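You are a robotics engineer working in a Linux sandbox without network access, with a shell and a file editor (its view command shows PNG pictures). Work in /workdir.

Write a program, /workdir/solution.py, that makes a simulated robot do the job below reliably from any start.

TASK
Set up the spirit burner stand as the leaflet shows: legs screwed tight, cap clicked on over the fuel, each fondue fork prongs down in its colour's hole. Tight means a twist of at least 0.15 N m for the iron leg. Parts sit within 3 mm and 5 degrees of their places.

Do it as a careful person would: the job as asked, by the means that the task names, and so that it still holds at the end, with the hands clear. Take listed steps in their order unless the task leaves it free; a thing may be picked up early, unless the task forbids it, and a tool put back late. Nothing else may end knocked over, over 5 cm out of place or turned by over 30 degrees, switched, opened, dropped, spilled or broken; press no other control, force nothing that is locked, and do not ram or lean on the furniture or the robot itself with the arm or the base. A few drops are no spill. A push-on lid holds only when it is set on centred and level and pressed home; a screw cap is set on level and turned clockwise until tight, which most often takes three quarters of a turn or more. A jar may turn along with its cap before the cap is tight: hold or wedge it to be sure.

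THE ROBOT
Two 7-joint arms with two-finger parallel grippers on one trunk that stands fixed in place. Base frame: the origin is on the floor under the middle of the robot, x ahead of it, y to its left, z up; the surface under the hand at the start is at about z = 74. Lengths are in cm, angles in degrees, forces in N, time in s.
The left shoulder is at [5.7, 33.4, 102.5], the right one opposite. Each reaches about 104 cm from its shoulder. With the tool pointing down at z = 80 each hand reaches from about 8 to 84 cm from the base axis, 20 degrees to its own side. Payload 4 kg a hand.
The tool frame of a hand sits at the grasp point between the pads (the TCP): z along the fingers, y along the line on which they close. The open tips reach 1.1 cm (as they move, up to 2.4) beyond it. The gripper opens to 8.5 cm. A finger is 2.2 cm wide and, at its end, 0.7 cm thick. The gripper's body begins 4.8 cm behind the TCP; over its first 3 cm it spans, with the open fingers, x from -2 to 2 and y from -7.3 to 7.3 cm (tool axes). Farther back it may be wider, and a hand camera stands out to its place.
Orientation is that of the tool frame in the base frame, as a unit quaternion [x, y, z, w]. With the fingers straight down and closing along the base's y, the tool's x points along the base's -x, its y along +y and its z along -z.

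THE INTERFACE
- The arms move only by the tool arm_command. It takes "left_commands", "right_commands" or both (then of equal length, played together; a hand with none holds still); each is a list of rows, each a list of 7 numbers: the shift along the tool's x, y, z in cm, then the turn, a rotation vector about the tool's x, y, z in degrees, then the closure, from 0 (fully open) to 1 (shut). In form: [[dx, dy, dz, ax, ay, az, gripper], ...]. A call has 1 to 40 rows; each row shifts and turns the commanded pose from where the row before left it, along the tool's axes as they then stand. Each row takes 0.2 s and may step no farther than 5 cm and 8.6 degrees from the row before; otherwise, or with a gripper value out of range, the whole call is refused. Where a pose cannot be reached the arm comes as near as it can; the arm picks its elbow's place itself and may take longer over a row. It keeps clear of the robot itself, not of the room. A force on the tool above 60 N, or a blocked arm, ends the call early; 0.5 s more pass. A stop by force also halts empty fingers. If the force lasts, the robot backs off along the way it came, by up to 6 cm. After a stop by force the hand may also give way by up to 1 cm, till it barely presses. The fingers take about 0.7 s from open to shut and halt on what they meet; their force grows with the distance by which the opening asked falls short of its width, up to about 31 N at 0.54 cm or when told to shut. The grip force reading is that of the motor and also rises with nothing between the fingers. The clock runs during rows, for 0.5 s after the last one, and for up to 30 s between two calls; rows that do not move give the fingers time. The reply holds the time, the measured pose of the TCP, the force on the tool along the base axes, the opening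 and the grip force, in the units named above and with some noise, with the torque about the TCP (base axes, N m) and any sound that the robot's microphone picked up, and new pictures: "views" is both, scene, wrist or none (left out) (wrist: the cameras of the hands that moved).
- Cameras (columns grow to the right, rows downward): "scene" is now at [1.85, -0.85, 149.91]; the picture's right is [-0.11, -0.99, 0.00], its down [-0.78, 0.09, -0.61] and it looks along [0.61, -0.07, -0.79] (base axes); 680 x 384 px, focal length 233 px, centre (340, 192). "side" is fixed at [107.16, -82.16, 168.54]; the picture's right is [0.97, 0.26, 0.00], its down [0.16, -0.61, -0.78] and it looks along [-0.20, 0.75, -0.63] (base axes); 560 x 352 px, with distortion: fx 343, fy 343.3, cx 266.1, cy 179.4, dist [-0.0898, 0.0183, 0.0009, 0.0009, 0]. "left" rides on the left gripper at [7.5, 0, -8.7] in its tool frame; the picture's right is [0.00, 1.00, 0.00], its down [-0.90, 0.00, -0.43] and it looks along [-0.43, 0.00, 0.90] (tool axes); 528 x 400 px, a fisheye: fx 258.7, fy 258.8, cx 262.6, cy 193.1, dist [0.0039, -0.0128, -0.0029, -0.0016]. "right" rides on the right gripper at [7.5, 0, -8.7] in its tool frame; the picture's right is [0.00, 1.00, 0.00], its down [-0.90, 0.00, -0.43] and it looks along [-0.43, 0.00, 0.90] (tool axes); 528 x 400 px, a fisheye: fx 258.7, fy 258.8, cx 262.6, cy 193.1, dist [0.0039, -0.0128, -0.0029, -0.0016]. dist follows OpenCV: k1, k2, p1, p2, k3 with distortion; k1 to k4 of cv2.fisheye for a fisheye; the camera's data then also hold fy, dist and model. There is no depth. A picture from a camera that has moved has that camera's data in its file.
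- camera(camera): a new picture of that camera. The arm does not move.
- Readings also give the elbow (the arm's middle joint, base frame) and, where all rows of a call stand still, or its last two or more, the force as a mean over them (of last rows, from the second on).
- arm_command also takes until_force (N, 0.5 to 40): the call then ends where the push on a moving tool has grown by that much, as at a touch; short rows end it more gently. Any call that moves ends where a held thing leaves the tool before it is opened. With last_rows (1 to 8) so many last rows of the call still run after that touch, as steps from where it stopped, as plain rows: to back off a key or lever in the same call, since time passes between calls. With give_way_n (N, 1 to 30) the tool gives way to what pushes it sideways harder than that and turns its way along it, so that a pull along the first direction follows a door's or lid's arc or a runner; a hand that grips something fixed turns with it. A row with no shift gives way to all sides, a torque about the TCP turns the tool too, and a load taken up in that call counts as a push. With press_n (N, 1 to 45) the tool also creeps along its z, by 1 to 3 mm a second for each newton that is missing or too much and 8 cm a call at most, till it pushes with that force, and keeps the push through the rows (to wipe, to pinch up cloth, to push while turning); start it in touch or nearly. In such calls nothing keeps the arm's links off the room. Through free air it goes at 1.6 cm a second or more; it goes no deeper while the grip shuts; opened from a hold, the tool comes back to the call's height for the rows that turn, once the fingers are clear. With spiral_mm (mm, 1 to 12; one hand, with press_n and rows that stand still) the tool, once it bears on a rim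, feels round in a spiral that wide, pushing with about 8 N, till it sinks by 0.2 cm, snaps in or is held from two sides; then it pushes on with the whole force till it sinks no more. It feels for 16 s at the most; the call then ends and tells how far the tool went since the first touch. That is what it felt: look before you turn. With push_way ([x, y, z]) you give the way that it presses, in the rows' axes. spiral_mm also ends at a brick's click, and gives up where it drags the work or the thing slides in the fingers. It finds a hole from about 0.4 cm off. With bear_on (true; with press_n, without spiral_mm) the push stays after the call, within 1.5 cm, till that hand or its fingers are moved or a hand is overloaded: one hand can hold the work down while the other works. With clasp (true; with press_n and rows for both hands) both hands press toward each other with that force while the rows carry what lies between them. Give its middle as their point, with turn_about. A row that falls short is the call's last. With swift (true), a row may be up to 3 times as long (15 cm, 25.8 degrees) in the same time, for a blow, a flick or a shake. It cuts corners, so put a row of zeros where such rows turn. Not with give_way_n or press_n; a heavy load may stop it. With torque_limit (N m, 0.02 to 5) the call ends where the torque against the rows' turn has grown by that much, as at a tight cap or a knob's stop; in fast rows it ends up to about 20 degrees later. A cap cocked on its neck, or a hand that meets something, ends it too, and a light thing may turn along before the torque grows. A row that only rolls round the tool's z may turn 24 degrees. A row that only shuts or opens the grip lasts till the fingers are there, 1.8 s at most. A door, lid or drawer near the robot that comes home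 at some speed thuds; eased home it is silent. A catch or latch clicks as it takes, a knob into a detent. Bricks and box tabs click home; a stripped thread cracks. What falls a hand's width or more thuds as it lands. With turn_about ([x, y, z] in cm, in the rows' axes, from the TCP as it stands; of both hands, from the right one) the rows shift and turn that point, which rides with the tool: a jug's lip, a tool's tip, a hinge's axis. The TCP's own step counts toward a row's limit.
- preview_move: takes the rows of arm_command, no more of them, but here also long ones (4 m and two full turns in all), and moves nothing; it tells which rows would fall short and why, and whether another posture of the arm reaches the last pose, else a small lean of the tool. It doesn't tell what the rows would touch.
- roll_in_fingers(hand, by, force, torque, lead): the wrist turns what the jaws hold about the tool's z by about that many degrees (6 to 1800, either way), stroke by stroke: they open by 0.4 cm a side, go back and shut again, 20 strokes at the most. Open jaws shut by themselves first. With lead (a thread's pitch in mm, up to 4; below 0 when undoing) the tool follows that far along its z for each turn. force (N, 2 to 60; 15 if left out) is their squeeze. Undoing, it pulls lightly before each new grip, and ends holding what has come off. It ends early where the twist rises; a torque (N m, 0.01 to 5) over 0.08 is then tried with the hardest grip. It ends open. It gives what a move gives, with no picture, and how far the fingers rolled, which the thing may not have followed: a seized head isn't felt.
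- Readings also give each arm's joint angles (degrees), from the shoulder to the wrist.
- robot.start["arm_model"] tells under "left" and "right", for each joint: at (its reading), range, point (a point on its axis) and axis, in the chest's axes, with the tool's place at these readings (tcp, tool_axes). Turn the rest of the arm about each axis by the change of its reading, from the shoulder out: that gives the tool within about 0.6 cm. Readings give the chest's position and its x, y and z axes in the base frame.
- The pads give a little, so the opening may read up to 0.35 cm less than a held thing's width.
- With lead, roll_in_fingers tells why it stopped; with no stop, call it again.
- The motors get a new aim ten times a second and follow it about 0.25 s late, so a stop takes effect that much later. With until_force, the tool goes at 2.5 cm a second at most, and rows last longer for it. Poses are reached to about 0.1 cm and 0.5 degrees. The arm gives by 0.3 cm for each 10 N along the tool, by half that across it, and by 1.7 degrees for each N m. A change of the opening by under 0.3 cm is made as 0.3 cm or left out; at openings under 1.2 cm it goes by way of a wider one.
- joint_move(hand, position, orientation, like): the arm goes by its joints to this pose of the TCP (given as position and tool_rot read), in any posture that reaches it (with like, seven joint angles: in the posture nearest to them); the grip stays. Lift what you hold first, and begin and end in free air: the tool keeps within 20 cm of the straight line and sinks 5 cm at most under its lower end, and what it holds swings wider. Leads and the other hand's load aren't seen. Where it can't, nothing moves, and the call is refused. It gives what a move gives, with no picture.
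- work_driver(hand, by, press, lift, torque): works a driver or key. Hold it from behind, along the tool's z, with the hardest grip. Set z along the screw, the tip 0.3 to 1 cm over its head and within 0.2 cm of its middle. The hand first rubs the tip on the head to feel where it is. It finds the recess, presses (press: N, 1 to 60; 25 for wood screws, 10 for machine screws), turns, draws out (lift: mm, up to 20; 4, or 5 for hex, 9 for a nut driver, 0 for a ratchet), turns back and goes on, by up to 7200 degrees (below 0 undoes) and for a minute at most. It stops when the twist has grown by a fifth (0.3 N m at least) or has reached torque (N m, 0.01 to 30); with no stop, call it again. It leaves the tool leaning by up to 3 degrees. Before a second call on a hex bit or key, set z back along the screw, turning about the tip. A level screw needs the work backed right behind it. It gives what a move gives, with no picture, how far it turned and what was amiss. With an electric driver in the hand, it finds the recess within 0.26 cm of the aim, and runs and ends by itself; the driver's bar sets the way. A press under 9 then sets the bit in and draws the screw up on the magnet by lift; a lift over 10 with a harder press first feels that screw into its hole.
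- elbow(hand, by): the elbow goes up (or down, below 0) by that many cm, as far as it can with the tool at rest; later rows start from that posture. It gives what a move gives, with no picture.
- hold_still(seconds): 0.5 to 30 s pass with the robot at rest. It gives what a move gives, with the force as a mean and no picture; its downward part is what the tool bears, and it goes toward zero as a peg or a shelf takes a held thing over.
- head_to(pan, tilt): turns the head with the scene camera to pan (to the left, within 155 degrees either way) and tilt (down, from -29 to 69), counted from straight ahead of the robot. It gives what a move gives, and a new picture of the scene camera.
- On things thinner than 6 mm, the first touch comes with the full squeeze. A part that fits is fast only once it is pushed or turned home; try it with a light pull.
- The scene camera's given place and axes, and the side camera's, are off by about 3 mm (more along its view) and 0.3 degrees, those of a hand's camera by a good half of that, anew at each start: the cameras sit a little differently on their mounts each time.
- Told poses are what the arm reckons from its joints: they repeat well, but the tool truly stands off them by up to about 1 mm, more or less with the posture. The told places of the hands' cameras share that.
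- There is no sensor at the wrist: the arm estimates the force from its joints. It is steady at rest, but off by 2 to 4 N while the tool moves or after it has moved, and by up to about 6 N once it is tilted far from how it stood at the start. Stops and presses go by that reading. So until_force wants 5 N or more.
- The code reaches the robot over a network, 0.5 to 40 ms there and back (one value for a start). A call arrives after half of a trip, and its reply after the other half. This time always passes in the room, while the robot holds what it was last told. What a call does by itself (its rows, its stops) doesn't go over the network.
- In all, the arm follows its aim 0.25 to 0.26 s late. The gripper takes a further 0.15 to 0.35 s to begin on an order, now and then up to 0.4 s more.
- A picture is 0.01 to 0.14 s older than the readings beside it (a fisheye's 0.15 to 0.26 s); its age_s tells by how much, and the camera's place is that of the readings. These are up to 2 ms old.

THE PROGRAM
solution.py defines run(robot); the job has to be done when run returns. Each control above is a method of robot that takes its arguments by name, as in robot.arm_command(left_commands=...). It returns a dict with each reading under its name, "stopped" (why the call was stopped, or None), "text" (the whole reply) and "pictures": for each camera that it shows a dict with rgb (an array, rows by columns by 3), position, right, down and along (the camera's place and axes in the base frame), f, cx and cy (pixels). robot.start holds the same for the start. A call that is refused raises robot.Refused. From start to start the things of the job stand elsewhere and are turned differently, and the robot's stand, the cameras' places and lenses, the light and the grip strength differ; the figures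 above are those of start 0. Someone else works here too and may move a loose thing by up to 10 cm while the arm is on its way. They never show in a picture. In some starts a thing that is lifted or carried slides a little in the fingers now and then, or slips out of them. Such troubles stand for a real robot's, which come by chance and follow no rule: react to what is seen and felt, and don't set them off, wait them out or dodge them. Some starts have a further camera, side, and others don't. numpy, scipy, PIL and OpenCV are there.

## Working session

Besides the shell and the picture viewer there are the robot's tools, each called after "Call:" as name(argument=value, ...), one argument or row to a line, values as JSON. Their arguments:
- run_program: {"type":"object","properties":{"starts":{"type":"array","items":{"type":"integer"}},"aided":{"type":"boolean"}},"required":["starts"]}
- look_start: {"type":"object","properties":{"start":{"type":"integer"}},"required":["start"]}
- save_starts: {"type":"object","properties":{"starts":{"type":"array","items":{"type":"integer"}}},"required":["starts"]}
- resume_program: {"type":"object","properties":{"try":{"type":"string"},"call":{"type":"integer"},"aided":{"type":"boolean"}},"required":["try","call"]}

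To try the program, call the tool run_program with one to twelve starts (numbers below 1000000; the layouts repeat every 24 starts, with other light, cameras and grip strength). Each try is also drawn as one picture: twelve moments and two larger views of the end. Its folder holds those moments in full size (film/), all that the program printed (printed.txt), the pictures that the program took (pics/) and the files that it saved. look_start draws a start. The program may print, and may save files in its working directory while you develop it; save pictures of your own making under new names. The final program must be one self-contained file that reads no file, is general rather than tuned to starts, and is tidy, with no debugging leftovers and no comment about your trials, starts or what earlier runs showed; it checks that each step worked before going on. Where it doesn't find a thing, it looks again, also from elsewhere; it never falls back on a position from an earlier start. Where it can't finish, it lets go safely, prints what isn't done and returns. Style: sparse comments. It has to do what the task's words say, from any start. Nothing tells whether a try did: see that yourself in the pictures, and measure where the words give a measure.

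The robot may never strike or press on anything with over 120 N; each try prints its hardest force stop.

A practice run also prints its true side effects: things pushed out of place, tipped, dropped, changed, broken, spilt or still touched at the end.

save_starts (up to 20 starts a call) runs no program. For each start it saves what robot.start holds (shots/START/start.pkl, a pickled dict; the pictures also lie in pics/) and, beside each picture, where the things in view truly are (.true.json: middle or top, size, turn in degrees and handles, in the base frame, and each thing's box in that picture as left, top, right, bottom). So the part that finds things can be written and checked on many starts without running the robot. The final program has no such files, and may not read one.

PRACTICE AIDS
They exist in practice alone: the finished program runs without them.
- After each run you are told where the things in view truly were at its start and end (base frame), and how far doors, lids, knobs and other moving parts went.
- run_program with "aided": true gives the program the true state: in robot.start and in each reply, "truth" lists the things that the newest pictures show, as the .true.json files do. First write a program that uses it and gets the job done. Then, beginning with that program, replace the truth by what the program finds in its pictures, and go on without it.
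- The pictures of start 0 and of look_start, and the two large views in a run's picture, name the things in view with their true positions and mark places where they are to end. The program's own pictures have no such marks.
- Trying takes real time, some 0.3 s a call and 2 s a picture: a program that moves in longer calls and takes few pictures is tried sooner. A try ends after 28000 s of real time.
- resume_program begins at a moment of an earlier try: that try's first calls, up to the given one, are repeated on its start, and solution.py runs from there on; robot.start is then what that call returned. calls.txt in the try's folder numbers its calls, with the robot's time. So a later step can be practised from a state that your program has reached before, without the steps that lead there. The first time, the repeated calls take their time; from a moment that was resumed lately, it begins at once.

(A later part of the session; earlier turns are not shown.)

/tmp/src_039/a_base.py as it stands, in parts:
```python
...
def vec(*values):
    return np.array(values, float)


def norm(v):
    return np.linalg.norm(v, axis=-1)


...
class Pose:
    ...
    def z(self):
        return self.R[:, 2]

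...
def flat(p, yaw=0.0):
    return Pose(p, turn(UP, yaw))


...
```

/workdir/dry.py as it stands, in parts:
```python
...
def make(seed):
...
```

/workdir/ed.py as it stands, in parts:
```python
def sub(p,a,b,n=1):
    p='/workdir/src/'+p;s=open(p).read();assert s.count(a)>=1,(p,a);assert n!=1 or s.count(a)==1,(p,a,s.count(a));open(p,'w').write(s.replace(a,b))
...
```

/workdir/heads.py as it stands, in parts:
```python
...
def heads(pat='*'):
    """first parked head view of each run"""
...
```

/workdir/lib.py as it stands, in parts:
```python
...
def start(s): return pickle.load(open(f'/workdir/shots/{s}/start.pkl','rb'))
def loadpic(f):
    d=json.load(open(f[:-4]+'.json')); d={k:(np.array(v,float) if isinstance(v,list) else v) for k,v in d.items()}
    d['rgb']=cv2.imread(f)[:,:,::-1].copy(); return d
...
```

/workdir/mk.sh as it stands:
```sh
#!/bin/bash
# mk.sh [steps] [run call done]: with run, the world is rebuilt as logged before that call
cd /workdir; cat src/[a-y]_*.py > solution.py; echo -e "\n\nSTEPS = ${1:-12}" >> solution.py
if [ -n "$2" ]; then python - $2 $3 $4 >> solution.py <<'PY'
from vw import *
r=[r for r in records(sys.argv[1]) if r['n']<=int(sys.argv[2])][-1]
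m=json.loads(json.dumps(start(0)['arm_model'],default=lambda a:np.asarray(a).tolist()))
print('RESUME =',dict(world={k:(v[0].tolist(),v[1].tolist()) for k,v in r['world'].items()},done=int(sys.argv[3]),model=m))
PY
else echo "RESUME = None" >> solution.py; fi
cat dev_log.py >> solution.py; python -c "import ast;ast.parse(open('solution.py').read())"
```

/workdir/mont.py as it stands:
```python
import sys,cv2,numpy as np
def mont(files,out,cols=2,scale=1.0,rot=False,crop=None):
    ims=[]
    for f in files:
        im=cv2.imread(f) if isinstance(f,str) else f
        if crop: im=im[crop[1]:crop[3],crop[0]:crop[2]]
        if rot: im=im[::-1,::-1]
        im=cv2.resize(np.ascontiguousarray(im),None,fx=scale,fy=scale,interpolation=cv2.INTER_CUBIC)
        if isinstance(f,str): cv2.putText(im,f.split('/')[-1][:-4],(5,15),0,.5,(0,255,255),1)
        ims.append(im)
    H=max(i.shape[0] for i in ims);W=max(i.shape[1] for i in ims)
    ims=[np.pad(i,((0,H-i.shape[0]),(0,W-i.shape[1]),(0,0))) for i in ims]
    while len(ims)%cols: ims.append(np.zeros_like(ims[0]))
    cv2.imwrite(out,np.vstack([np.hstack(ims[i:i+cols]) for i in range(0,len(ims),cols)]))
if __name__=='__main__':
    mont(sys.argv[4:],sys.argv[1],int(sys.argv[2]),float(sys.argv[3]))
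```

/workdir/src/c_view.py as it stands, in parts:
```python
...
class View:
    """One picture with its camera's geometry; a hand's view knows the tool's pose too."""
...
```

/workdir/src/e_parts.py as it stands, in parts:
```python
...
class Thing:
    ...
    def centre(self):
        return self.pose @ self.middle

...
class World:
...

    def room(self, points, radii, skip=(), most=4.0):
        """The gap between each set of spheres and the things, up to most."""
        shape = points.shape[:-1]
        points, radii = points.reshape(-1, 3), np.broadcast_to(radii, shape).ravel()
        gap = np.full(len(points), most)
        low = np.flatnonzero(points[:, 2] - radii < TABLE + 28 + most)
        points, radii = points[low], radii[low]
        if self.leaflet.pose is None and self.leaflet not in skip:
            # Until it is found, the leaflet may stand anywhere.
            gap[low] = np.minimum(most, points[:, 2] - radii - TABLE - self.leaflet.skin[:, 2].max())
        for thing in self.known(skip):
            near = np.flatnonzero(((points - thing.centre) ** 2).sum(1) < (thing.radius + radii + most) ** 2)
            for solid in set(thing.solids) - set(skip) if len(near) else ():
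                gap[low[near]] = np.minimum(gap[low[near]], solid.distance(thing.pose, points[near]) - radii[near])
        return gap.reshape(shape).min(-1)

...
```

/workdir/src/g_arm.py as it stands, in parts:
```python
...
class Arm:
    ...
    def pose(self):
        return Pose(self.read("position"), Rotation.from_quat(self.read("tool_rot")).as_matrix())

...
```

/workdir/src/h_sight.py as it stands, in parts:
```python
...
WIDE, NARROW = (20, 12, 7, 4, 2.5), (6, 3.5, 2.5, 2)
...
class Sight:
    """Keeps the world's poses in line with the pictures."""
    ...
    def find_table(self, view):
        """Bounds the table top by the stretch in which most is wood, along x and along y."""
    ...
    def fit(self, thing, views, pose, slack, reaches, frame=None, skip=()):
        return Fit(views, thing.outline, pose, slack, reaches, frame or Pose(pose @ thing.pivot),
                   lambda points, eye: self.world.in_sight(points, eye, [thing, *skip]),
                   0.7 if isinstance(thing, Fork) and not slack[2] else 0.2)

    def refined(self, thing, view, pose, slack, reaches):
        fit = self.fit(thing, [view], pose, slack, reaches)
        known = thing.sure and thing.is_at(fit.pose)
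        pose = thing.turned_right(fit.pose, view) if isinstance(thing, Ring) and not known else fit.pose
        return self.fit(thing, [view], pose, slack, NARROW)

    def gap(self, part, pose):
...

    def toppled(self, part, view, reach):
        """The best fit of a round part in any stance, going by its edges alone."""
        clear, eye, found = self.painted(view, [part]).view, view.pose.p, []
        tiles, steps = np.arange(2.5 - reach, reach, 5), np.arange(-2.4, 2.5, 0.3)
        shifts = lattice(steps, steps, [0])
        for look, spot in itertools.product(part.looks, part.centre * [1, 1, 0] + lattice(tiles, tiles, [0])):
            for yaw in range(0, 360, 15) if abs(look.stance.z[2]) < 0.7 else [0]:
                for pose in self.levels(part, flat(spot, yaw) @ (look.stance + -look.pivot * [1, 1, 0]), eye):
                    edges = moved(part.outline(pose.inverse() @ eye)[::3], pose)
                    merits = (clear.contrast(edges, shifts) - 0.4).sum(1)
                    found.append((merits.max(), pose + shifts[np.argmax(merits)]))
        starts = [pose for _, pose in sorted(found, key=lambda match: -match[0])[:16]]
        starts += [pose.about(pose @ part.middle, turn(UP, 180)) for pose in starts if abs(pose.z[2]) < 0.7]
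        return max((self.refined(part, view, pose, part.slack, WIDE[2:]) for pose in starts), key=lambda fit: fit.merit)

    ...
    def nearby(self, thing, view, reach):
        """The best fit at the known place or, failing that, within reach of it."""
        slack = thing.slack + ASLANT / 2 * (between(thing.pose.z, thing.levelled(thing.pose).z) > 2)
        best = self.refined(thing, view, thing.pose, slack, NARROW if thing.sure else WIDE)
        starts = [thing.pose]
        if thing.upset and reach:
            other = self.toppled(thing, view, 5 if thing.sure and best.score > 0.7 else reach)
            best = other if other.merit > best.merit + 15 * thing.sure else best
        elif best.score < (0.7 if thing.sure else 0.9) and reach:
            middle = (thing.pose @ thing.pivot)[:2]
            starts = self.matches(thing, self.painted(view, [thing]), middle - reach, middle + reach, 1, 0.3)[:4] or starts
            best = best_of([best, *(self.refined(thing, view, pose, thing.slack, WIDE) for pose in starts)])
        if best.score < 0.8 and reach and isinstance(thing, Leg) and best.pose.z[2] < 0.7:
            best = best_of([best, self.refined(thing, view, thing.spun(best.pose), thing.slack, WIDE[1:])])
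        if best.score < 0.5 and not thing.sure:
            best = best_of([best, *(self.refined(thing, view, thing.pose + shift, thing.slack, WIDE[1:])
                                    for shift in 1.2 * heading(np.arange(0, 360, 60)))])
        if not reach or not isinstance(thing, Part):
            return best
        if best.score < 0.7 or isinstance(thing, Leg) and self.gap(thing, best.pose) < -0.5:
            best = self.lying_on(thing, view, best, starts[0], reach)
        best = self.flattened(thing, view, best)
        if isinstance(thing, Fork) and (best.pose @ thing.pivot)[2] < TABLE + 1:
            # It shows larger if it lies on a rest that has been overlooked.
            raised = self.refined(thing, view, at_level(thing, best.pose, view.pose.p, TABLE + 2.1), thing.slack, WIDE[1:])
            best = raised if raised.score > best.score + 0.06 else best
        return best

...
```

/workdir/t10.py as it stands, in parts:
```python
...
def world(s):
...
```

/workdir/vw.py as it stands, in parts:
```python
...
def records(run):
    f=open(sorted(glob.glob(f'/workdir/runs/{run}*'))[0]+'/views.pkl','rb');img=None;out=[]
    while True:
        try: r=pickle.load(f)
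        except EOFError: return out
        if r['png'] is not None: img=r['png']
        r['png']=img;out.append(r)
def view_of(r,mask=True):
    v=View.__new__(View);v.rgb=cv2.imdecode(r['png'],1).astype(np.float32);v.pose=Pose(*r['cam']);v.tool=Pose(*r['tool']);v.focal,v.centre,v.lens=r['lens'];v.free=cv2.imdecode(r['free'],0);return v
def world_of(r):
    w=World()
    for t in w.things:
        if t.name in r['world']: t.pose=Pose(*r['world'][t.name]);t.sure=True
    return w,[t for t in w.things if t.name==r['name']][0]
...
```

```bash
cd /workdir && python - <<'EOF'
import sys; sys.argv=['x','x']
from dry import *
job,trail=make(3); w=job.world
print([(t.name,t.centre[:2].round().tolist() if t.pose else None) for t in w.things])
EOF
cat t10.py | head -20
```

```text
[('board', [56.0, 3.0]), ('leaflet', None), ('fork rest', [52.0, -21.0]), ('burner cup', [78.0, -37.0]), ('fuel tin', [80.0, -16.0]), ('burner cap', [59.0, -44.0]), ('leg 1', [45.0, 19.0]), ('leg 2', [39.0, 23.0]), ('leg 3', [57.0, 21.0]), ('pot ring', [58.0, 41.0]), ('caquelon', [82.0, 41.0]), ('red fork', [53.0, -15.0]), ('yellow fork', [54.0, -19.0]), ('green fork', [55.0, -23.0]), ('blue fork', [55.0, -27.0])]
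from lib import *
class FL:
    def __init__(s,st): s.readings=dict(st)
def world(s):
    w=World();fill(w,truth(s))
    for k in (s+24,s+48):
        for t in (w.leaflet,w.rest):
            if t.pose is None and k<64: t.pose=getattr(fill(World(),truth(k)),'leaflet' if t is w.leaflet else 'rest').pose
    if w.rest.pose is None: w.rest.pose=flat(at_height(np.mean([f.pose@(13*UP) for f in w.forks],0),74),bearing(w.forks[0].pose.z))
    L=FL(start(s));A=[Arm(h,L,w) for h in HANDS];A[0].other,A[1].other=A[1],A[0]
    for a in A: L.readings[a.hand+'_joint angles']=a.planner.parked
    w.low,w.high=vec(24,-62),vec(104,62)
    return w,A,Chooser(w,A)
if __name__=='__main__':
  for s in map(int,sys.argv[1:]):
    w,A,C=world(s);B=w.board.pose;out=[];t0=time.time()
    steps=[(w.cup,flat([0,0,2]),9),(w.tin,flat([0,0,2.4]),9),(w.cap,flat([0,0,3.4]),9),*[(l,flat(p),5) for l,p in zip(w.legs,Board.studs)],(w.ring,flat([0,0,10.53]),4),(w.pot,flat([0,0,11.35],230),4),*[(f,flat(Board.holes[f.colour]-4*UP),7) for f in w.forks]]
    for part,home,rise in steps:
        tw=isinstance(part,Leg);G=Goal(part.places(B@home),rise,tw);o=''
        for hop in range(3):
```

```bash
cd /workdir && sed -i 's/^    if w.rest.pose is None: w.rest/    if w.leaflet.pose is None: w.leaflet.pose=flat([120,0,74],180)\n&/' t10.py && timeout 550 python dry.py x 3 4 5 6 7 8 2>&1 | cut -c1-170; ./mk.sh 12
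```

```text
3 r r r R:leg 1> l L:leg 2> l L:leg 3> l l l l l l l  18s
4 r r r L:leg 1> l L:leg 2> r L:leg 3> l l l l l l r  12s
5 R:leg 3> DRAG l l l L:leg 1> r L:leg 2> r R:leg 3> L:leg 3> r r r L: fork> r L: fork> r L: fork> r L: fork> r  31s
6 R:r cup> DRAG r l l R:leg 1> R:leg 1> r R:leg 2> R:leg 2> r R:leg 3> r r r L: fork> l L: fork> l L: fork> l L: fork> l  19s
7 R:leg 1> DRAG r r r L:leg 1> r R:leg 2> L:leg 2> r R:leg 3> r r r L: fork> l L: fork> l L: fork> l L: fork> l  23s
8 l r r L:leg 1> L:leg 1> l R:leg 2> l L:leg 3> l l l l l l l  9s
```

Call:
run_program(
  starts=[122,126],
  aided=true,
)

```text
start 122: the program ran to its end; ended at 1728 s after 966 calls; force stops 0; side effects: none; picture: runs/040_start122/film.png
truly, at the start (base frame, cm): fondue board middle [63.4, -2.4, 77.5], turned 91.0 degrees; burner cup middle [47.5, 2.5, 75.2], turned 8.0 degrees; fuel tin middle [44.1, 24.4, 75.4], turned -71.0 degrees; pot ring middle [76.3, -35.3, 74.7], turned 75.0 degrees; small caquelon middle [50.1, -42.6, 77.4], turned 84.0 degrees; red dipping fork middle [68.5, 18.2, 76.1], turned 73.0 degrees; yellow dipping fork middle [69.7, 22.2, 76.1], turned 73.0 degrees; green dipping fork middle [70.9, 26.2, 76.1], turned 73.0 degrees; blue dipping fork middle [72.2, 30.2, 76.1], turned 73.0 degrees; iron leg middle [78.1, -2.0, 75.3], turned -111.0 degrees; iron leg middle [82.0, -17.3, 75.3], turned -144.0 degrees; iron leg middle [69.1, -21.6, 75.3], turned 144.0 degrees; burner cap middle [57.2, 41.7, 75.1], turned -89.0 degrees; leaflet middle [32.6, -3.0, 87.3], turned 90.0 degrees; fork rest middle [72.2, 23.6, 75.0], turned 73.0 degrees
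truly, at the end (base frame, cm): fondue board middle [63.0, -2.4, 77.5], turned 90.0 degrees; burner cup middle [63.0, -6.1, 77.2], turned 33.0 degrees; fuel tin middle [62.9, -6.0, 77.8], turned -100.0 degrees; pot ring middle [62.9, -6.1, 85.3], turned 90.0 degrees; small caquelon middle [65.7, -8.5, 88.9], turned -40.0 degrees; red dipping fork middle [69.2, 7.6, 87.0], turned 14.0 degrees; yellow dipping fork middle [65.6, 8.6, 87.0], turned 119.0 degrees; green dipping fork middle [61.5, 8.6, 87.0], turned 119.0 degrees; blue dipping fork middle [57.5, 8.6, 87.0], turned 120.0 degrees; iron leg middle [66.1, -11.7, 80.7], turned -102.0 degrees; iron leg middle [66.2, -0.6, 80.7], turned -56.0 degrees; iron leg middle [56.5, -6.1, 80.7], turned -68.0 degrees; burner cap middle [63.0, -6.1, 78.5], turned -118.0 degrees
239 s: the burner cap is not where it was
264 s: the burner cap is not where it was
1232 s: the red fork slipped out of the fingers
end 1728 s, cpu 63 s, calls 966

start 126: the program ran to its end; ended at 2848 s after 1550 calls; force stops 0; side effects: none; picture: runs/040_start126/film.png
truly, at the start (base frame, cm): fondue board middle [69.5, -4.2, 77.5], turned 90.0 degrees; burner cup middle [52.5, -1.7, 75.2], turned -62.0 degrees; fuel tin middle [74.5, 36.6, 75.4], turned -50.0 degrees; pot ring middle [86.1, -39.8, 74.7], turned -18.0 degrees; small caquelon middle [47.9, -48.2, 77.4], turned -46.0 degrees; red dipping fork middle [65.3, 15.1, 76.1], turned 98.0 degrees; yellow dipping fork middle [64.7, 19.3, 76.1], turned 98.0 degrees; green dipping fork middle [64.1, 23.5, 76.1], turned 98.0 degrees; blue dipping fork middle [63.5, 27.6, 76.1], turned 98.0 degrees; iron leg middle [68.2, -24.0, 75.3], turned -55.0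 degrees; iron leg middle [51.5, -13.0, 75.3], turned -127.0 degrees; iron leg middle [88.6, -13.3, 75.3], turned 115.0 degrees; burner cap middle [46.5, 30.6, 75.1], turned 141.0 degrees; leaflet middle [36.1, -4.5, 87.3], turned 90.0 degrees; fork rest middle [66.4, 21.7, 75.0], turned 98.0 degrees
truly, at the end (base frame, cm): fondue board middle [64.3, -4.6, 77.5], turned 80.0 degrees; burner cup middle [63.7, -8.3, 77.2], turned -70.0 degrees; fuel tin middle [63.7, -8.2, 77.8], turned -92.0 degrees; pot ring middle [63.6, -8.3, 85.3], turned 80.0 degrees; small caquelon middle [65.9, -11.0, 88.9], turned -50.0 degrees; red dipping fork middle [72.2, 4.3, 87.0], turned 20.0 degrees; yellow dipping fork middle [68.6, 5.9, 87.0], turned 111.0 degrees; green dipping fork middle [64.8, 6.5, 87.0], turned 110.0 degrees; blue dipping fork middle [60.8, 7.2, 87.0], turned 110.0 degrees; iron leg middle [57.3, -7.2, 80.7], turned -65.0 degrees; iron leg middle [65.8, -14.3, 80.7], turned -71.0 degrees; iron leg middle [67.7, -3.4, 80.7], turned -26.0 degrees; burner cap middle [63.7, -8.3, 78.5], turned 169.0 degrees
630 s: the burner cap is not where it was
1559 s: the leg 3 is not where it was
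2239 s: the yellow fork has moved
2427 s: the green fork met something on the way down
2660 s: the blue fork met something on the way down
end 2848 s, cpu 263 s, calls 1550
```

```bash
cd /workdir && grep -B7 -A7 "not where it was" runs/040_start122/log.txt | cut -c1-190 | head -40; echo; grep -B5 -A3 "met something" runs/040_start126/log.txt | cut -c1-190; grep -c . runs/040_start126/log.txt; grep "survey\|leaflet" runs/040_start126/log.txt | cut -c1-220 | head -30
```

```text
[220s c145]   LOWERED fuel tin 0.54 off [0.04 0.04] F [-1.7  0.6  2. ]
[224s c149]   locate fuel tin True 0.93/60 at [63.09 -5.99 79.2 ] by [0.18 0.13 0.  ] 0.0deg
[224s c149] DONE fuel tin [0.  0.  2.4] -120.0 lean 0.0
[232s c154] leaflet 0.73 [41.49 -2.25] 0
[232s c154] survey unsure: [] missing: []
[232s c154] grasp burner cap left cost 3.4 tilt 0 to [62.91 -6.12 77.4 ]
[239s c159]   locate burner cap False 0.45/125 at [70.65 57.66 76.2 ] by [ 0.24 -0.01  0.  ] 0.0deg
[239s c159] !! 239 s: the burner cap is not where it was
[248s c165] leaflet 0.75 [41.45 -2.26] -1
[248s c165] survey unsure: [('burner cap', [70.0, 58.0])] missing: []
[253s c169]   locate burner cap True 0.51/100 at [81.87 59.51 76.2 ] by [11.45  1.84 -0.  ] 0.0deg
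[253s c169] grasp burner cap left cost 6.5 tilt 24 to [52. 18. 74.]
[264s c174]   locate burner cap False 0.50/127 at [91.8 60.8 76.2] by [ 9.93  1.29 -0.  ] 0.0deg
[264s c174] !! 264 s: the burner cap is not where it was
[276s c180] leaflet 0.72 [41.47 -2.26] -1
[276s c180] survey unsure: [('burner cap', [82.0, 60.0])] missing: []
[281s c184]   locate burner cap False 0.47/128 at [82.34 58.87 76.2 ] by [ 0.47 -0.63  0.  ] 0.0deg
[299s c189]   locate burner cap False 0.47/129 at [84.45 62.2  76.2 ] by [ 2.59  2.69 -0.  ] 0.0deg
[314s c194] survey unsure: [('burner cap', [58.0, 43.0])] missing: []
[319s c198]   locate burner cap True 0.80/128 at [57.18 41.65 76.2 ] by [-0.62 -1.22 -0.  ] 0.0deg
[319s c198] grasp burner cap left cost 3.3 tilt 0 to [62.91 -6.12 77.4 ]

[2419s c1260]     fit green fork hand 0.70/98 [ 0.05  0.01  0.83 -0.11 -0.2   0.  ] sd [0.04 0.01 0.02 0.15 0.45 0.5 ]
[2419s c1260]     fit green fork hand 0.71/84 [ 0.01  0.01  0.58 -0.17  0.03  0.1 ] sd [0.06 0.01 0.06 0.15 0.5  0.48]
[2425s c1264]     fit green fork hand 0.75/95 [ 0.   -0.01 -0.06 -0.09  0.   -0.01] sd [0.01 0.01 0.02 0.12 0.15 0.2 ]
[2425s c1264]     fit green fork hand 0.88/97 [ 0.03 -0.01 -0.06 -0.24  0.03  0.  ] sd [0.06 0.01 0.02 0.13 0.49 0.5 ]
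[2427s c1265]   LOWERED green fork 1.78 off [ 0.09 -0.04] F [-2.   0.8  1. ]
[2427s c1265] !! 2427 s: the green fork met something on the way down
[2441s c1272]     fit green fork hand 0.81/96 [ 0.   -0.   -0.01  0.02  0.01  0.01] sd [0.01 0.01 0.02 0.11 0.15 0.2 ]
[2441s c1272]     fit green fork hand 0.88/97 [ 0.02 -0.   -0.01  0.05  0.08  0.04] sd [0.06 0.01 0.02 0.13 0.49 0.49]
[2448s c1278]   LOWERED green fork -0.02 off [0.06 0.04] F [-1.   3.2  3. ]
--
[2652s c1423]     fit blue fork hand 0.81/95 [ 0.    0.02 -0.08 -0.1   0.01  0.  ] sd [0.01 0.01 0.01 0.12 0.15 0.2 ]
[2652s c1423]     fit blue fork hand 0.85/96 [ 0.02  0.01 -0.08 -0.22  0.09  0.03] sd [0.06 0.01 0.02 0.14 0.49 0.48]
[2658s c1427]     fit blue fork hand 0.74/95 [ 0.   -0.02  0.02 -0.07  0.   -0.01] sd [0.01 0.01 0.02 0.13 0.15 0.2 ]
[2658s c1427]     fit blue fork hand 0.75/96 [ 0.03 -0.02  0.02 -0.21  0.03 -0.04] sd [0.06 0.01 0.02 0.13 0.49 0.5 ]
[2660s c1428]   LOWERED blue fork 1.86 off [ 0.1  -0.01] F [0.  1.4 2.3]
[2660s c1428] !! 2660 s: the blue fork met something on the way down
[2673s c1434]     fit blue fork hand 0.66/95 [ 0.    0.    0.01 -0.05  0.    0.01] sd [0.01 0.01 0.02 0.1  0.15 0.2 ]
[2673s c1434]     fit blue fork hand 0.85/96 [ 0.06 -0.01  0.01 -0.05 -0.06  0.04] sd [0.05 0.01 0.02 0.12 0.47 0.49]
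[2681s c1440]   LOWERED blue fork -0.06 off [0.01 0.04] F [1.2 1.  2.1]
551
[17s c18] leaflet 0.19 [ 75.5  -66.02] -94
[21s c20] leaflet 0.15 [50.52 35.86] -13
[26s c22] leaflet 0.16 [95.33 31.32] -41
[32s c26] leaflet 0.21 [43.19 13.05] 139
[42s c31] leaflet 0.42 [45.31 -4.92] 0
[52s c36] leaflet 0.24 [ 41.06 -28.05] -63
[63s c41] leaflet 0.54 [45.6 -4.3] 0
[77s c49] leaflet 0.19 [ 33.2  -15.82] -127
[87s c54] leaflet 0.16 [ 92.28 -22.68] 23
[98s c58] leaflet 0.2 [45.63 -5.05] 0
[98s c58] survey unsure: [('burner cup', [39.0, -47.0]), ('leg 1', [69.0, -25.0]), ('leg 2', [52.0, -13.0]), ('leg 3', [32.0, 55.0]), ('pot ring', [86.0, -40.0]), ('caquelon', [75.0, -10.0]), ('yellow fork', [57.0, -58.0
[192s c104] survey unsure: [] missing: ['board', 'burner cup', 'fuel tin', 'burner cap', 'leg 3', 'caquelon', 'red fork', 'yellow fork', 'blue fork']
[194s c106] survey unsure: [] missing: ['board', 'burner cup', 'fuel tin', 'burner cap', 'leg 3', 'caquelon', 'red fork', 'yellow fork', 'blue fork']
[196s c108] survey unsure: [] missing: ['board', 'burner cup', 'fuel tin', 'burner cap', 'leg 3', 'caquelon', 'red fork', 'yellow fork', 'blue fork']
[199s c111] survey unsure: [] missing: ['board', 'burner cup', 'fuel tin', 'burner cap', 'leg 3', 'caquelon', 'red fork', 'yellow fork', 'blue fork']
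[204s c114] survey unsure: [('board', [69.0, -3.0])] missing: ['burner cup', 'fuel tin', 'burner cap', 'leg 3', 'caquelon', 'red fork', 'yellow fork', 'blue fork']
[291s c178] survey unsure: [('burner cup', [39.0, -47.0])] missing: ['fuel tin', 'burner cap', 'leg 3', 'caquelon', 'red fork', 'yellow fork', 'blue fork']
[318s c191] survey unsure: [('burner cup', [42.0, -42.0])] missing: ['fuel tin', 'burner cap', 'leg 3', 'caquelon', 'red fork', 'yellow fork', 'blue fork']
[347s c204] survey unsure: [('burner cup', [53.0, -2.0])] missing: ['fuel tin', 'burner cap', 'leg 3', 'caquelon', 'red fork', 'yellow fork', 'blue fork']
[399s c248] leaflet 0.18 [ 75.22 -66.64] -95
[399s c248] survey unsure: [('board', [64.0, -3.0]), ('leg 3', [27.0, 56.0]), ('caquelon', [70.0, -4.0]), ('yellow fork', [54.0, -56.0]), ('green fork', [71.0, 24.0])] missing: ['fuel tin', 'burner cap', 'red fork', 'blu
[473s c282] survey unsure: [] missing: ['fuel tin', 'burner cap', 'leg 3', 'caquelon', 'red fork', 'yellow fork', 'blue fork']
[474s c284] survey unsure: [] missing: ['fuel tin', 'burner cap', 'leg 3', 'caquelon', 'red fork', 'yellow fork', 'blue fork']
[476s c286] survey unsure: [] missing: ['fuel tin', 'burner cap', 'leg 3', 'caquelon', 'red fork', 'yellow fork', 'blue fork']
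[479s c289] survey unsure: [('fuel tin', [75.0, 37.0])] missing: ['burner cap', 'leg 3', 'caquelon', 'red fork', 'yellow fork', 'blue fork']
[533s c333] leaflet 0.2 [ 75.22 -66.35] -95
[533s c333] survey unsure: [('board', [64.0, -3.0]), ('leg 3', [30.0, 56.0]), ('caquelon', [62.0, 6.0]), ('yellow fork', [57.0, 24.0])] missing: ['burner cap', 'red fork', 'blue fork']
[607s c364] survey unsure: [] missing: ['burner cap', 'leg 3', 'caquelon', 'red fork', 'blue fork']
[608s c366] survey unsure: [] missing: ['burner cap', 'leg 3', 'caquelon', 'red fork', 'blue fork']
[610s c368] survey unsure: [] missing: ['burner cap', 'leg 3', 'caquelon', 'red fork', 'blue fork']
```

```bash
cd /workdir && grep "cap" runs/040_start122/log.txt | head -4 | cut -c1-400; python vw.py 040_start122 $(grep "locate burner cap" runs/040_start122/log.txt | head -4 | sed 's/.*c\([0-9]*\)\].*/\1f/') 198f; ls runs/040_start122/pics | head -8
```

```text
[20s c20] survey unsure: [('board', [64.0, -0.0]), ('burner cup', [47.0, 3.0]), ('fuel tin', [45.0, 25.0]), ('burner cap', [58.0, 43.0]), ('leg 1', [70.0, -21.0]), ('leg 2', [78.0, -1.0]), ('leg 3', [83.0, -16.0]), ('pot ring', [76.0, -34.0]), ('caquelon', [49.0, -45.0]), ('red fork', [75.0, 17.0]), ('yellow fork', [76.0, 22.0]), ('green fork', [78.0, 25.0]), ('blue fork', [79.0, 29.0])] missing: 
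[104s c67]   locate burner cap True 0.52/130 at [70.41 57.67 76.2 ] by [12.68 14.73  0.  ] 0.0deg
[232s c154] grasp burner cap left cost 3.4 tilt 0 to [62.91 -6.12 77.4 ]
[239s c159]   locate burner cap False 0.45/125 at [70.65 57.66 76.2 ] by [ 0.24 -0.01  0.  ] 0.0deg
000_left.json
000_left.png
000_right.json
000_right.png
000_scene.json
000_scene.png
000_side.json
000_side.png
```

View /workdir/v/a.png

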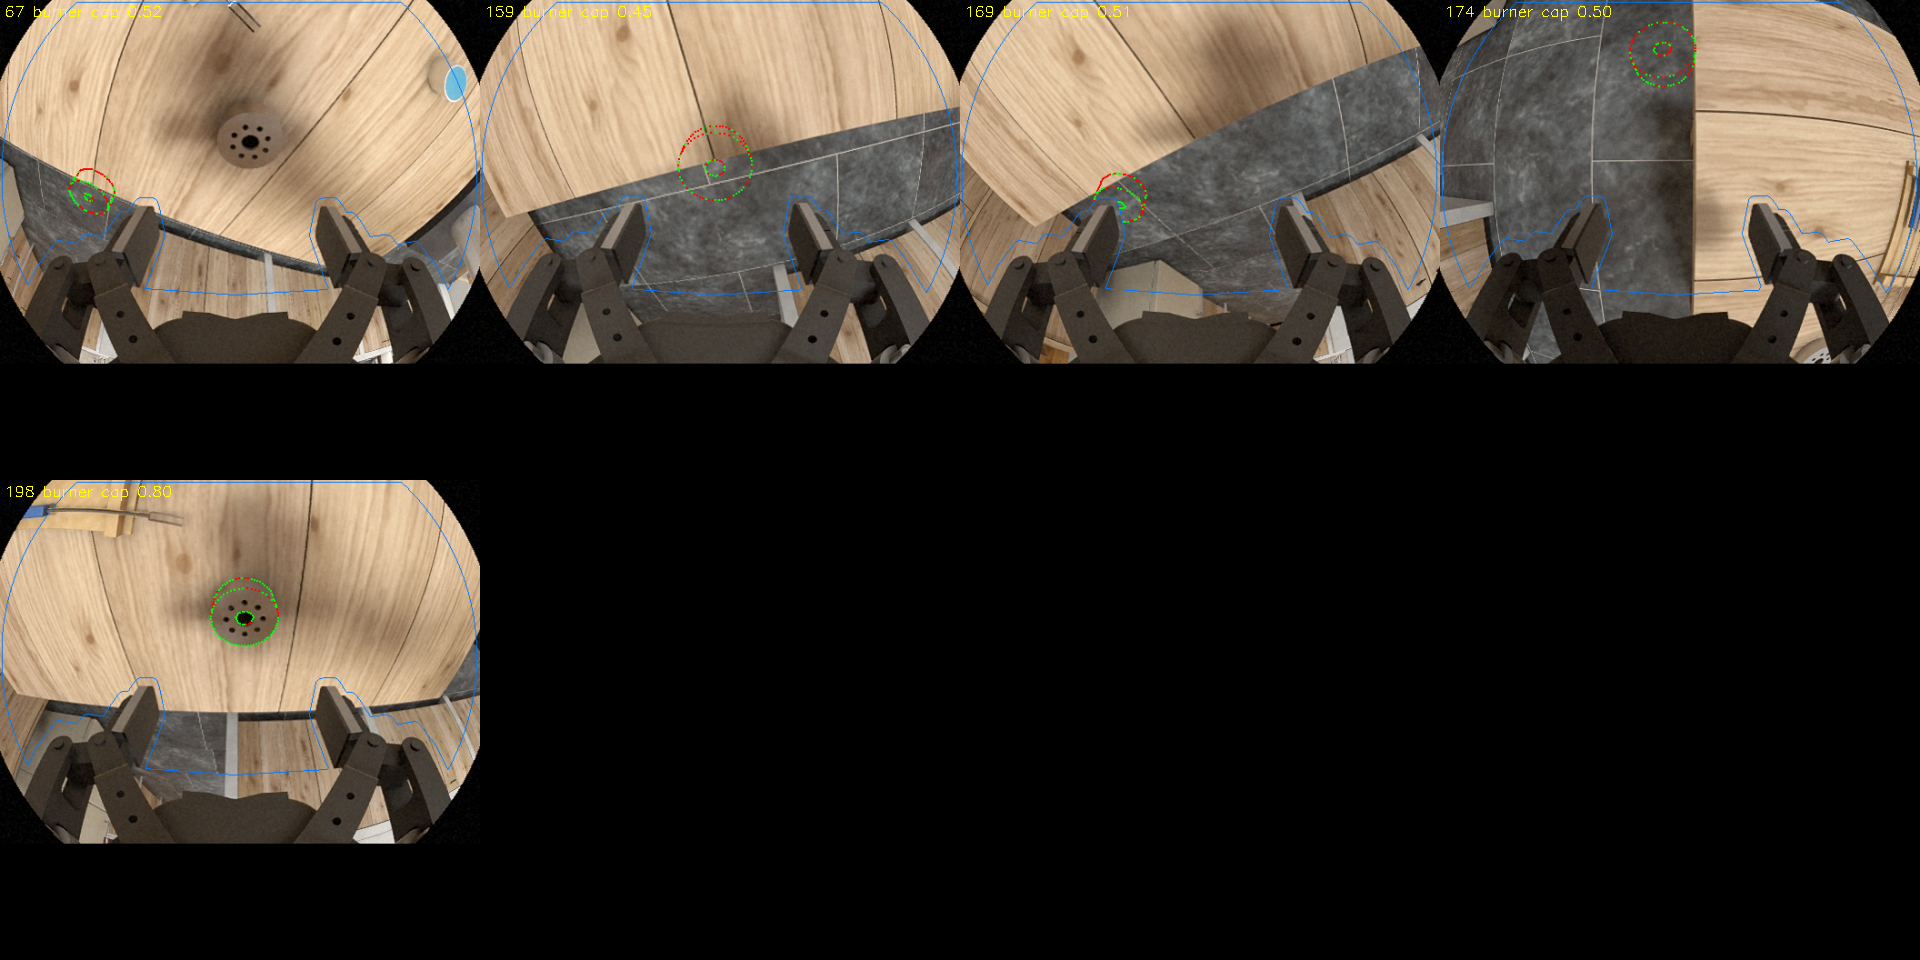

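```bash
cd /workdir && PYTHONPATH=. python - <<'EOF'
from ed import *
sub('h_sight.py','''        if thing.upset and reach:
            other = self.toppled(thing, view, 5 if thing.sure and best.score > 0.7 else reach)
            best = other if other.merit > best.merit + 15 * thing.sure else best
        elif best.score < (0.7 if thing.sure else 0.9) and reach:
''','''        if best.score < (0.7 if thing.sure else 0.9) and reach and not thing.upset:
''')
sub('h_sight.py','''        if best.score < 0.8 and reach and isinstance(thing, Leg)''','''        if (best.score < 0.7 or thing.upset) and reach and isinstance(thing, Round):
            other = self.traced(thing, view, 5 if thing.sure and best.score > 0.7 else reach)
            best = other if other.merit > best.merit + 15 * thing.sure else best
        if best.score < 0.8 and reach and isinstance(thing, Leg)''')
sub('h_sight.py','def toppled(','def traced(')
sub('h_sight.py','''        return self.fit(thing, [view], pose, slack, NARROW)
''','''        fit = self.fit(thing, [view], pose, slack, NARROW)
        fit.score *= self.world.on_table(fit.pose @ thing.pivot[None], 1)
        return fit
''')
sub('e_parts.py','''    def room(self, points''','''    def on_table(self, points, margin):
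        """Whether each set of points lies that far within the table's edges."""
        return ((points[..., :2] > self.low + margin) & (points[..., :2] < self.high - margin)).all((-1, -2))

    def room(self, points''')
EOF
grep -n "world.low\|world.high" src/*.py | cut -c1-170; ls | grep -i "head\|t57"; cat heads.py | head -20
```

```text
src/h_sight.py:73:        xs, ys = (np.arange(world.low[i], world.high[i]) for i in (0, 1))
src/h_sight.py:78:            world.low[i], world.high[i] = places[np.argmin(total[:last + 1])], places[last]
src/h_sight.py:92:            found += [rated(pose) for look in leaflet.looks for _, pose in painted.search(look, world.low, world.high + 5 * X[:2], 6)]
src/h_sight.py:105:            high = np.minimum(world.high - 2, [100, 90])
src/h_sight.py:106:            poses = [pose for pose in self.matches(thing, painted, world.low + 2, high, 4, least)
src/i_choice.py:121:            free &= ((points[..., :2] > world.low + 3) & (points[..., :2] < world.high - 6)).all((1, 2))
src/i_choice.py:173:            if self.stretch(world.board.pose + shift) < 71 and (edge[:, :2] > world.low + 1).all():
heads.py
t57.py
t57.sh
from lib import *
import re
def heads(pat='*'):
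    """first parked head view of each run"""
    out=[]
    for d in sorted(glob.glob(f'/workdir/runs/{pat}')):
        s=int(d.split('start')[-1])
        for f in sorted(glob.glob(d+'/pics/0[0-3]?_scene.json')):
            j=json.load(open(f))
            if not os.path.basename(f).startswith('000') and abs(j['right'][0])<.02 and abs(j['along'][2]+.788)<.02:
                out.append((s,f[:-5]+'.png'));break
    return out
if __name__=='__main__':
    H=heads();print(len(H),sorted({s for s,_ in H}))
    ims=[]
    for l in range(24):
        f=[f for s,f in H if s%24==l][-1];im=cv2.resize(cv2.imread(f)[60:360,90:590],(400,240),interpolation=cv2.INTER_AREA);cv2.putText(im,str(l),(4,16),0,.6,(0,255,255),2);ims.append(im)
    mont(ims,'v/a.png',4)
```

```bash
cd /workdir && PYTHONPATH=. python - <<'EOF'
from ed import *
sub('i_choice.py','''            free &= ((points[..., :2] > world.low + 3) & (points[..., :2] < world.high - 6)).all((1, 2))
''','''            free &= world.on_table(points, 4)
''')
EOF
cat > t76.py <<'EOF'
from lib import *
from heads import heads
import collections
D=collections.defaultdict(list)
for s,f in heads():
    w=World();Sight(w).find_table(View(loadpic(f)));D[s%24].append((s,*w.low.astype(int).tolist(),*w.high.astype(int).tolist()))
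for l in sorted(D): print(l,sorted(set(D[l]))[-5:])
EOF
python t76.py | cut -c1-170
```

```text
0 [(0, 26, -54, 110, 72), (96, 27, -54, 111, 72)]
1 [(1, 19, -73, 103, 53), (97, 19, -72, 103, 53), (121, 19, -72, 102, 51), (1081, 19, -73, 111, 52), (1105, 19, -73, 103, 52)]
2 [(2, 19, -67, 111, 58), (122, 19, -67, 104, 59)]
3 [(3, 21, -59, 107, 67)]
4 [(4, 22, -59, 107, 66), (28, 22, -58, 107, 67)]
5 [(5, 24, -67, 111, 57), (101, 23, -68, 111, 57), (125, 23, -68, 111, 58)]
6 [(6, 24, -68, 111, 58), (30, 24, -67, 109, 59), (126, 24, -68, 108, 57), (126, 25, -68, 108, 57)]
7 [(7, 19, -77, 111, 49), (31, 19, -79, 111, 48), (127, 19, -77, 111, 49)]
8 [(8, 21, -58, 105, 68), (8, 21, -58, 106, 68), (104, 21, -58, 105, 67)]
9 [(9, 20, -68, 103, 58), (129, 19, -68, 103, 57)]
10 [(10, 22, -59, 107, 67), (106, 22, -58, 106, 67)]
11 [(11, 21, -49, 107, 78), (35, 21, -48, 104, 76), (35, 21, -48, 105, 76)]
12 [(12, 19, -68, 111, 59), (132, 19, -67, 111, 58)]
13 [(13, 18, -68, 111, 58), (133, 19, -69, 104, 57), (1021, 20, -68, 103, 57)]
14 [(14, 21, -58, 105, 67), (110, 21, -57, 105, 68), (1046, 21, -58, 105, 67)]
15 [(15, 22, -60, 107, 67), (15, 22, -60, 108, 67)]
16 [(16, 21, -59, 105, 68), (112, 22, -59, 106, 67)]
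17 [(17, 19, -73, 111, 52), (137, 19, -72, 111, 53), (1073, 19, -73, 103, 52)]
18 [(18, 27, -63, 111, 63), (114, 27, -64, 111, 63)]
19 [(19, 19, -67, 111, 57), (139, 20, -67, 104, 58)]
20 [(20, 22, -69, 106, 57), (44, 21, -69, 106, 57)]
21 [(21, 27, -63, 111, 63), (117, 26, -63, 111, 61)]
22 [(22, 22, -59, 106, 66)]
23 [(23, 22, -59, 106, 66), (119, 21, -58, 105, 67)]
```

```bash
cd /workdir && sed -i 's/on_table(fit.pose @ thing.pivot\[None\], 1)/on_table(fit.pose @ thing.pivot[None], 2)/' src/h_sight.py && cat > t77.py <<'EOF'
# first locates of round parts from a disturbed guess, upright and as if dropped
from vw import *
rng=np.random.default_rng(0)
for run in sys.argv[1:]:
    R=records(run); out=[]; cnt={}
    for r in R:
        if r['kind']=='locate' and r['name'][-3:] in('cup','tin','cap') and (r['score']>0.6 or r['n']==67) and r['pose'][0][2]<74.2:
            cnt[r['name']]=cnt.get(r['name'],0)+1
            if cnt[r['name']]>3: continue
            v=view_of(r); q=Pose(*r['pose']) if r['n']!=67 else flat([57.2,41.7,74])
            for upset in (False,True):
                w,p=world_of(r); S=Sight(w); w.low,w.high=vec(19,-67),vec(104,59); p.upset=upset; p.sure=False
                p.pose=q+np.r_[rng.uniform(-5,5,2),0]
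                f=S.nearby(p,v,13); e=norm(f.pose.p-q.p)
                if e>0.3 or f.pose.z[2]<0.9 or f.score<0.55: out.append(f"{r['n']} {r['name'][-3:]} {'U' if upset else 'n'} e{e:.1f} z{f.pose.z[2]:.0f} {f.score:.2f}/{f.count}")
    print(run,sum(min(3,c) for c in cnt.values()),out,flush=True)
EOF
(python t77.py 040_start122 040_start126 037_start121 037_start125 037_start127 > /tmp/o1.txt & python t77.py 037_start129 037_start132 037_start133 037_start137 037_start139 > /tmp/o2.txt; wait); cat /tmp/o1.txt /tmp/o2.txt
```

```text
040_start122 9 []
040_start126 9 ['67 cup n e3.9 z1 0.00/0', '67 cup U e4.6 z1 0.00/0']
037_start121 9 []
037_start125 9 ['61 tin U e0.0 z1 0.53/152', '67 cup n e10.6 z1 0.88/145', '67 cup U e10.6 z1 0.88/145']
037_start127 9 []
037_start129 9 []
037_start132 9 ['133 tin U e16.2 z0 0.58/43']
037_start133 9 ['67 tin n e18.1 z1 0.39/44', '67 tin U e14.6 z-0 0.76/66']
037_start137 9 ['67 tin n e15.3 z1 1.00/60', '67 tin U e15.0 z0 0.76/68']
037_start139 9 []
```

```bash
cd /workdir && for s in 3 13 16; do tail -1 runs/039_start$s/calls.txt; done; cat > x_upset.py <<'EOF'

_Job = Job
def Job(robot):
    job = _Job(robot)
    for part in (job.world.cup, job.world.tin, job.world.cap): part.upset = True
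    return job
EOF
./mk.sh 3 && python - <<'EOF' >> solution.py
from lib import *
m=json.loads(json.dumps(start(0)['arm_model'],default=lambda a:np.asarray(a).tolist()))
print('RESUME =',dict(world={},done=0,model=m))
EOF
cat x_upset.py >> solution.py
```

```text
382 574.7 s camera
388 587.6 s camera
275 416.3 s camera
```

Call:
resume_program(
  try="039_start16",
  call=275,
  aided=true,
)

```text
start 16: the program ran to its end; ended at 1149 s after 467 calls; force stops 0; side effects: none; picture: runs/041_start16/film.png
truly, at the start (base frame, cm): fondue board middle [53.1, 0.7, 77.5], turned 97.0 degrees; burner cup middle [70.5, -10.2, 75.2], turned -39.0 degrees; fuel tin middle [83.6, -29.1, 75.4], turned -75.0 degrees; pot ring middle [45.7, 43.9, 74.7], turned 41.0 degrees; small caquelon middle [80.5, 40.0, 77.4], turned 173.0 degrees; red dipping fork middle [58.8, -19.0, 76.1], turned -86.0 degrees; yellow dipping fork middle [59.1, -23.2, 76.1], turned -86.0 degrees; green dipping fork middle [59.4, -27.4, 76.1], turned -86.0 degrees; blue dipping fork middle [59.6, -31.5, 76.1], turned -86.0 degrees; iron leg middle [57.0, 21.2, 75.3], turned 59.0 degrees; iron leg middle [71.3, 5.6, 75.3], turned 168.0 degrees; iron leg middle [39.0, 22.0, 75.3], turned 129.0 degrees; burner cap middle [77.9, -42.5, 75.1], turned 26.0 degrees; fork rest middle [57.2, -25.4, 75.0], turned -86.0 degrees
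truly, at the end (base frame, cm): fondue board middle [53.0, 0.7, 77.5], turned 96.0 degrees; burner cup middle [53.4, -3.1, 77.2], turned -61.0 degrees; fuel tin middle [53.4, -2.9, 77.8], turned -23.0 degrees; pot ring middle [45.7, 43.9, 74.7], turned 41.0 degrees; small caquelon middle [80.5, 40.0, 77.4], turned 173.0 degrees; red dipping fork middle [58.8, -19.0, 76.1], turned -86.0 degrees; yellow dipping fork middle [59.1, -23.2, 76.1], turned -86.0 degrees; green dipping fork middle [59.4, -27.4, 76.1], turned -86.0 degrees; blue dipping fork middle [38.9, -13.1, 74.5], turned 30.0 degrees; iron leg middle [57.0, 21.2, 75.3], turned 59.0 degrees; iron leg middle [71.3, 5.6, 75.3], turned 168.0 degrees; iron leg middle [39.0, 22.0, 75.3], turned 129.0 degrees; burner cap middle [53.4, -3.1, 78.5], turned -126.0 degrees
753 s: the fuel tin has moved
788 s: the fuel tin is not where it was
end 1149 s, cpu 100 s, calls 467
```

Call:
resume_program(
  try="039_start3",
  call=382,
  aided=true,
)

```text
start 3: the program ran to its end; ended at 1145 s after 288 calls; force stops 0; side effects: none; picture: runs/042_start3/film.png
truly, at the start (base frame, cm): fondue board middle [56.3, 2.9, 77.5], turned 8.0 degrees; burner cup middle [78.4, -37.2, 75.2], turned 92.0 degrees; fuel tin middle [79.6, -16.5, 75.4], turned 102.0 degrees; pot ring middle [58.3, 41.0, 74.7], turned -94.0 degrees; small caquelon middle [81.6, 40.7, 77.4], turned -45.0 degrees; red dipping fork middle [53.4, -14.6, 76.1], turned -81.0 degrees; yellow dipping fork middle [54.0, -18.8, 76.1], turned -81.0 degrees; green dipping fork middle [54.7, -22.9, 76.1], turned -81.0 degrees; blue dipping fork middle [55.4, -27.1, 76.1], turned -81.0 degrees; iron leg middle [45.1,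 19.1, 75.3], turned 104.0 degrees; iron leg middle [38.7, 22.7, 75.3], turned -70.0 degrees; iron leg middle [57.3, 21.3, 75.3], turned 48.0 degrees; burner cap middle [58.7, -43.9, 75.1], turned -179.0 degrees; fork rest middle [52.4, -21.2, 75.0], turned -81.0 degrees
truly, at the end (base frame, cm): fondue board middle [56.3, 2.9, 77.5], turned 8.0 degrees; burner cup middle [52.6, 2.3, 77.2], turned -88.0 degrees; fuel tin middle [74.7, -13.0, 76.0], turned -93.0 degrees; pot ring middle [58.3, 41.0, 74.7], turned -94.0 degrees; small caquelon middle [81.6, 40.7, 77.4], turned -45.0 degrees; red dipping fork middle [53.4, -14.6, 76.1], turned -81.0 degrees; yellow dipping fork middle [54.0, -18.8, 76.1], turned -81.0 degrees; green dipping fork middle [54.7, -22.9, 76.1], turned -81.0 degrees; blue dipping fork middle [55.4, -27.1, 76.1], turned -81.0 degrees; iron leg middle [45.1, 19.1, 75.3], turned 104.0 degrees; iron leg middle [38.7, 22.7, 75.3], turned -70.0 degrees; iron leg middle [57.3, 21.3, 75.3], turned 48.0 degrees; burner cap middle [55.0, -36.0, 75.1], turned -9.0 degrees
915 s: the fuel tin has moved
936 s: the fuel tin has moved
974 s: the fuel tin is not where it was
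1014 s: the fuel tin is not where it was
1052 s: the fuel tin has moved
1073 s: the fuel tin has moved
1094 s: the fuel tin is not where it was
1128 s: the fuel tin is not where it was
Not done: fit the fuel tin; fit the burner cap; check the stand
end 1145 s, cpu 115 s, calls 288
```

```bash
cd /workdir && grep -n "tin" runs/042_start3/log.txt | cut -c1-150 | sed -n 2,42p; python vw.py 042_start3 $(grep "locate fuel tin" runs/042_start3/log.txt | sed -n 2,17p | sed 's/.*c\([0-9]*\)\].*/\1/')
```

```text
4:[592s c14]   locate fuel tin True 0.52/93 at [ 54.71 -37.43  76.05] by [-2.07 -0.86 -0.  ] 117.5deg
54:[893s c185] grasp fuel tin right cost 7.0 tilt 45 to [ 61. -36.  74.]
55:[915s c192]   locate fuel tin True 0.57/93 at [ 54.08 -31.89  76.05] by [-0.64  5.54  0.  ] 138.2deg
56:[915s c192] !! 915 s: the fuel tin has moved
59:[926s c197] grasp fuel tin right cost 7.1 tilt 35 to [ 55. -36.  74.]
60:[936s c202]   locate fuel tin True 0.67/93 at [ 54.2  -32.67  75.21] by [ 0.12 -0.78 -0.84] 128.2deg
61:[936s c202] !! 936 s: the fuel tin has moved
64:[950s c208] grasp fuel tin right cost 4.8 tilt 45 to [ 55.   -36.    76.05]
65:[974s c213]   locate fuel tin False 0.45/94 at [ 55.74 -32.66  76.05] by [1.54 0.01 0.84] 156.6deg
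66:[974s c213] !! 974 s: the fuel tin is not where it was
68:[993s c219] survey unsure: [('fuel tin', [54.0, -33.0])] missing: []
69:[1000s c224]   locate fuel tin True 0.56/93 at [ 54.85 -37.77  76.05] by [ 0.65 -5.1   0.84] 121.0deg
70:[1000s c224] grasp fuel tin right cost 6.6 tilt 45 to [ 61. -36.  74.]
71:[1014s c230]   locate fuel tin False 0.49/93 at [ 54.02 -38.06  76.05] by [-0.83 -0.29 -0.  ] 141.4deg
72:[1014s c230] !! 1014 s: the fuel tin is not where it was
74:[1033s c236] survey unsure: [('fuel tin', [55.0, -38.0])] missing: []
75:[1040s c241]   locate fuel tin True 0.59/93 at [ 54.76 -37.24  76.05] by [-0.09  0.53 -0.  ] 3.1deg
76:[1040s c241] grasp fuel tin right cost 6.8 tilt 45 to [ 61. -36.  74.]
77:[1052s c246]   locate fuel tin True 0.58/93 at [ 55.   -32.14  76.05] by [0.24 5.1  0.  ] 179.6deg
78:[1052s c246] !! 1052 s: the fuel tin has moved
81:[1064s c252] grasp fuel tin right cost 9.1 tilt 35 to [ 55. -36.  74.]
82:[1073s c257]   locate fuel tin True 0.50/92 at [ 54.15 -34.29  76.05] by [-0.86 -2.15 -0.  ] 142.7deg
83:[1073s c257] !! 1073 s: the fuel tin has moved
86:[1087s c263] grasp fuel tin right cost 9.6 tilt 45 to [ 55. -36.  74.]
87:[1094s c268]   locate fuel tin False 0.46/93 at [ 59.26 -34.74  76.05] by [ 5.12 -0.45  0.  ] 139.9deg
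88:[1094s c268] !! 1094 s: the fuel tin is not where it was
90:[1107s c273] survey unsure: [('fuel tin', [54.0, -34.0])] missing: []
91:[1114s c278]   locate fuel tin True 0.53/93 at [ 55.19 -37.74  76.05] by [ 1.04 -3.46  0.  ] 41.2deg
92:[1114s c278] grasp fuel tin right cost 10.6 tilt 45 to [ 61. -36.  74.]
93:[1128s c284]   locate fuel tin False 0.48/90 at [ 54.7  -36.25  76.05] by [-0.49  1.5  -0.  ] 176.1deg
94:[1128s c284] !! 1128 s: the fuel tin is not where it was
95:[1135s c286] !! Not done: fit the fuel tin; fit the burner cap; check the stand
```

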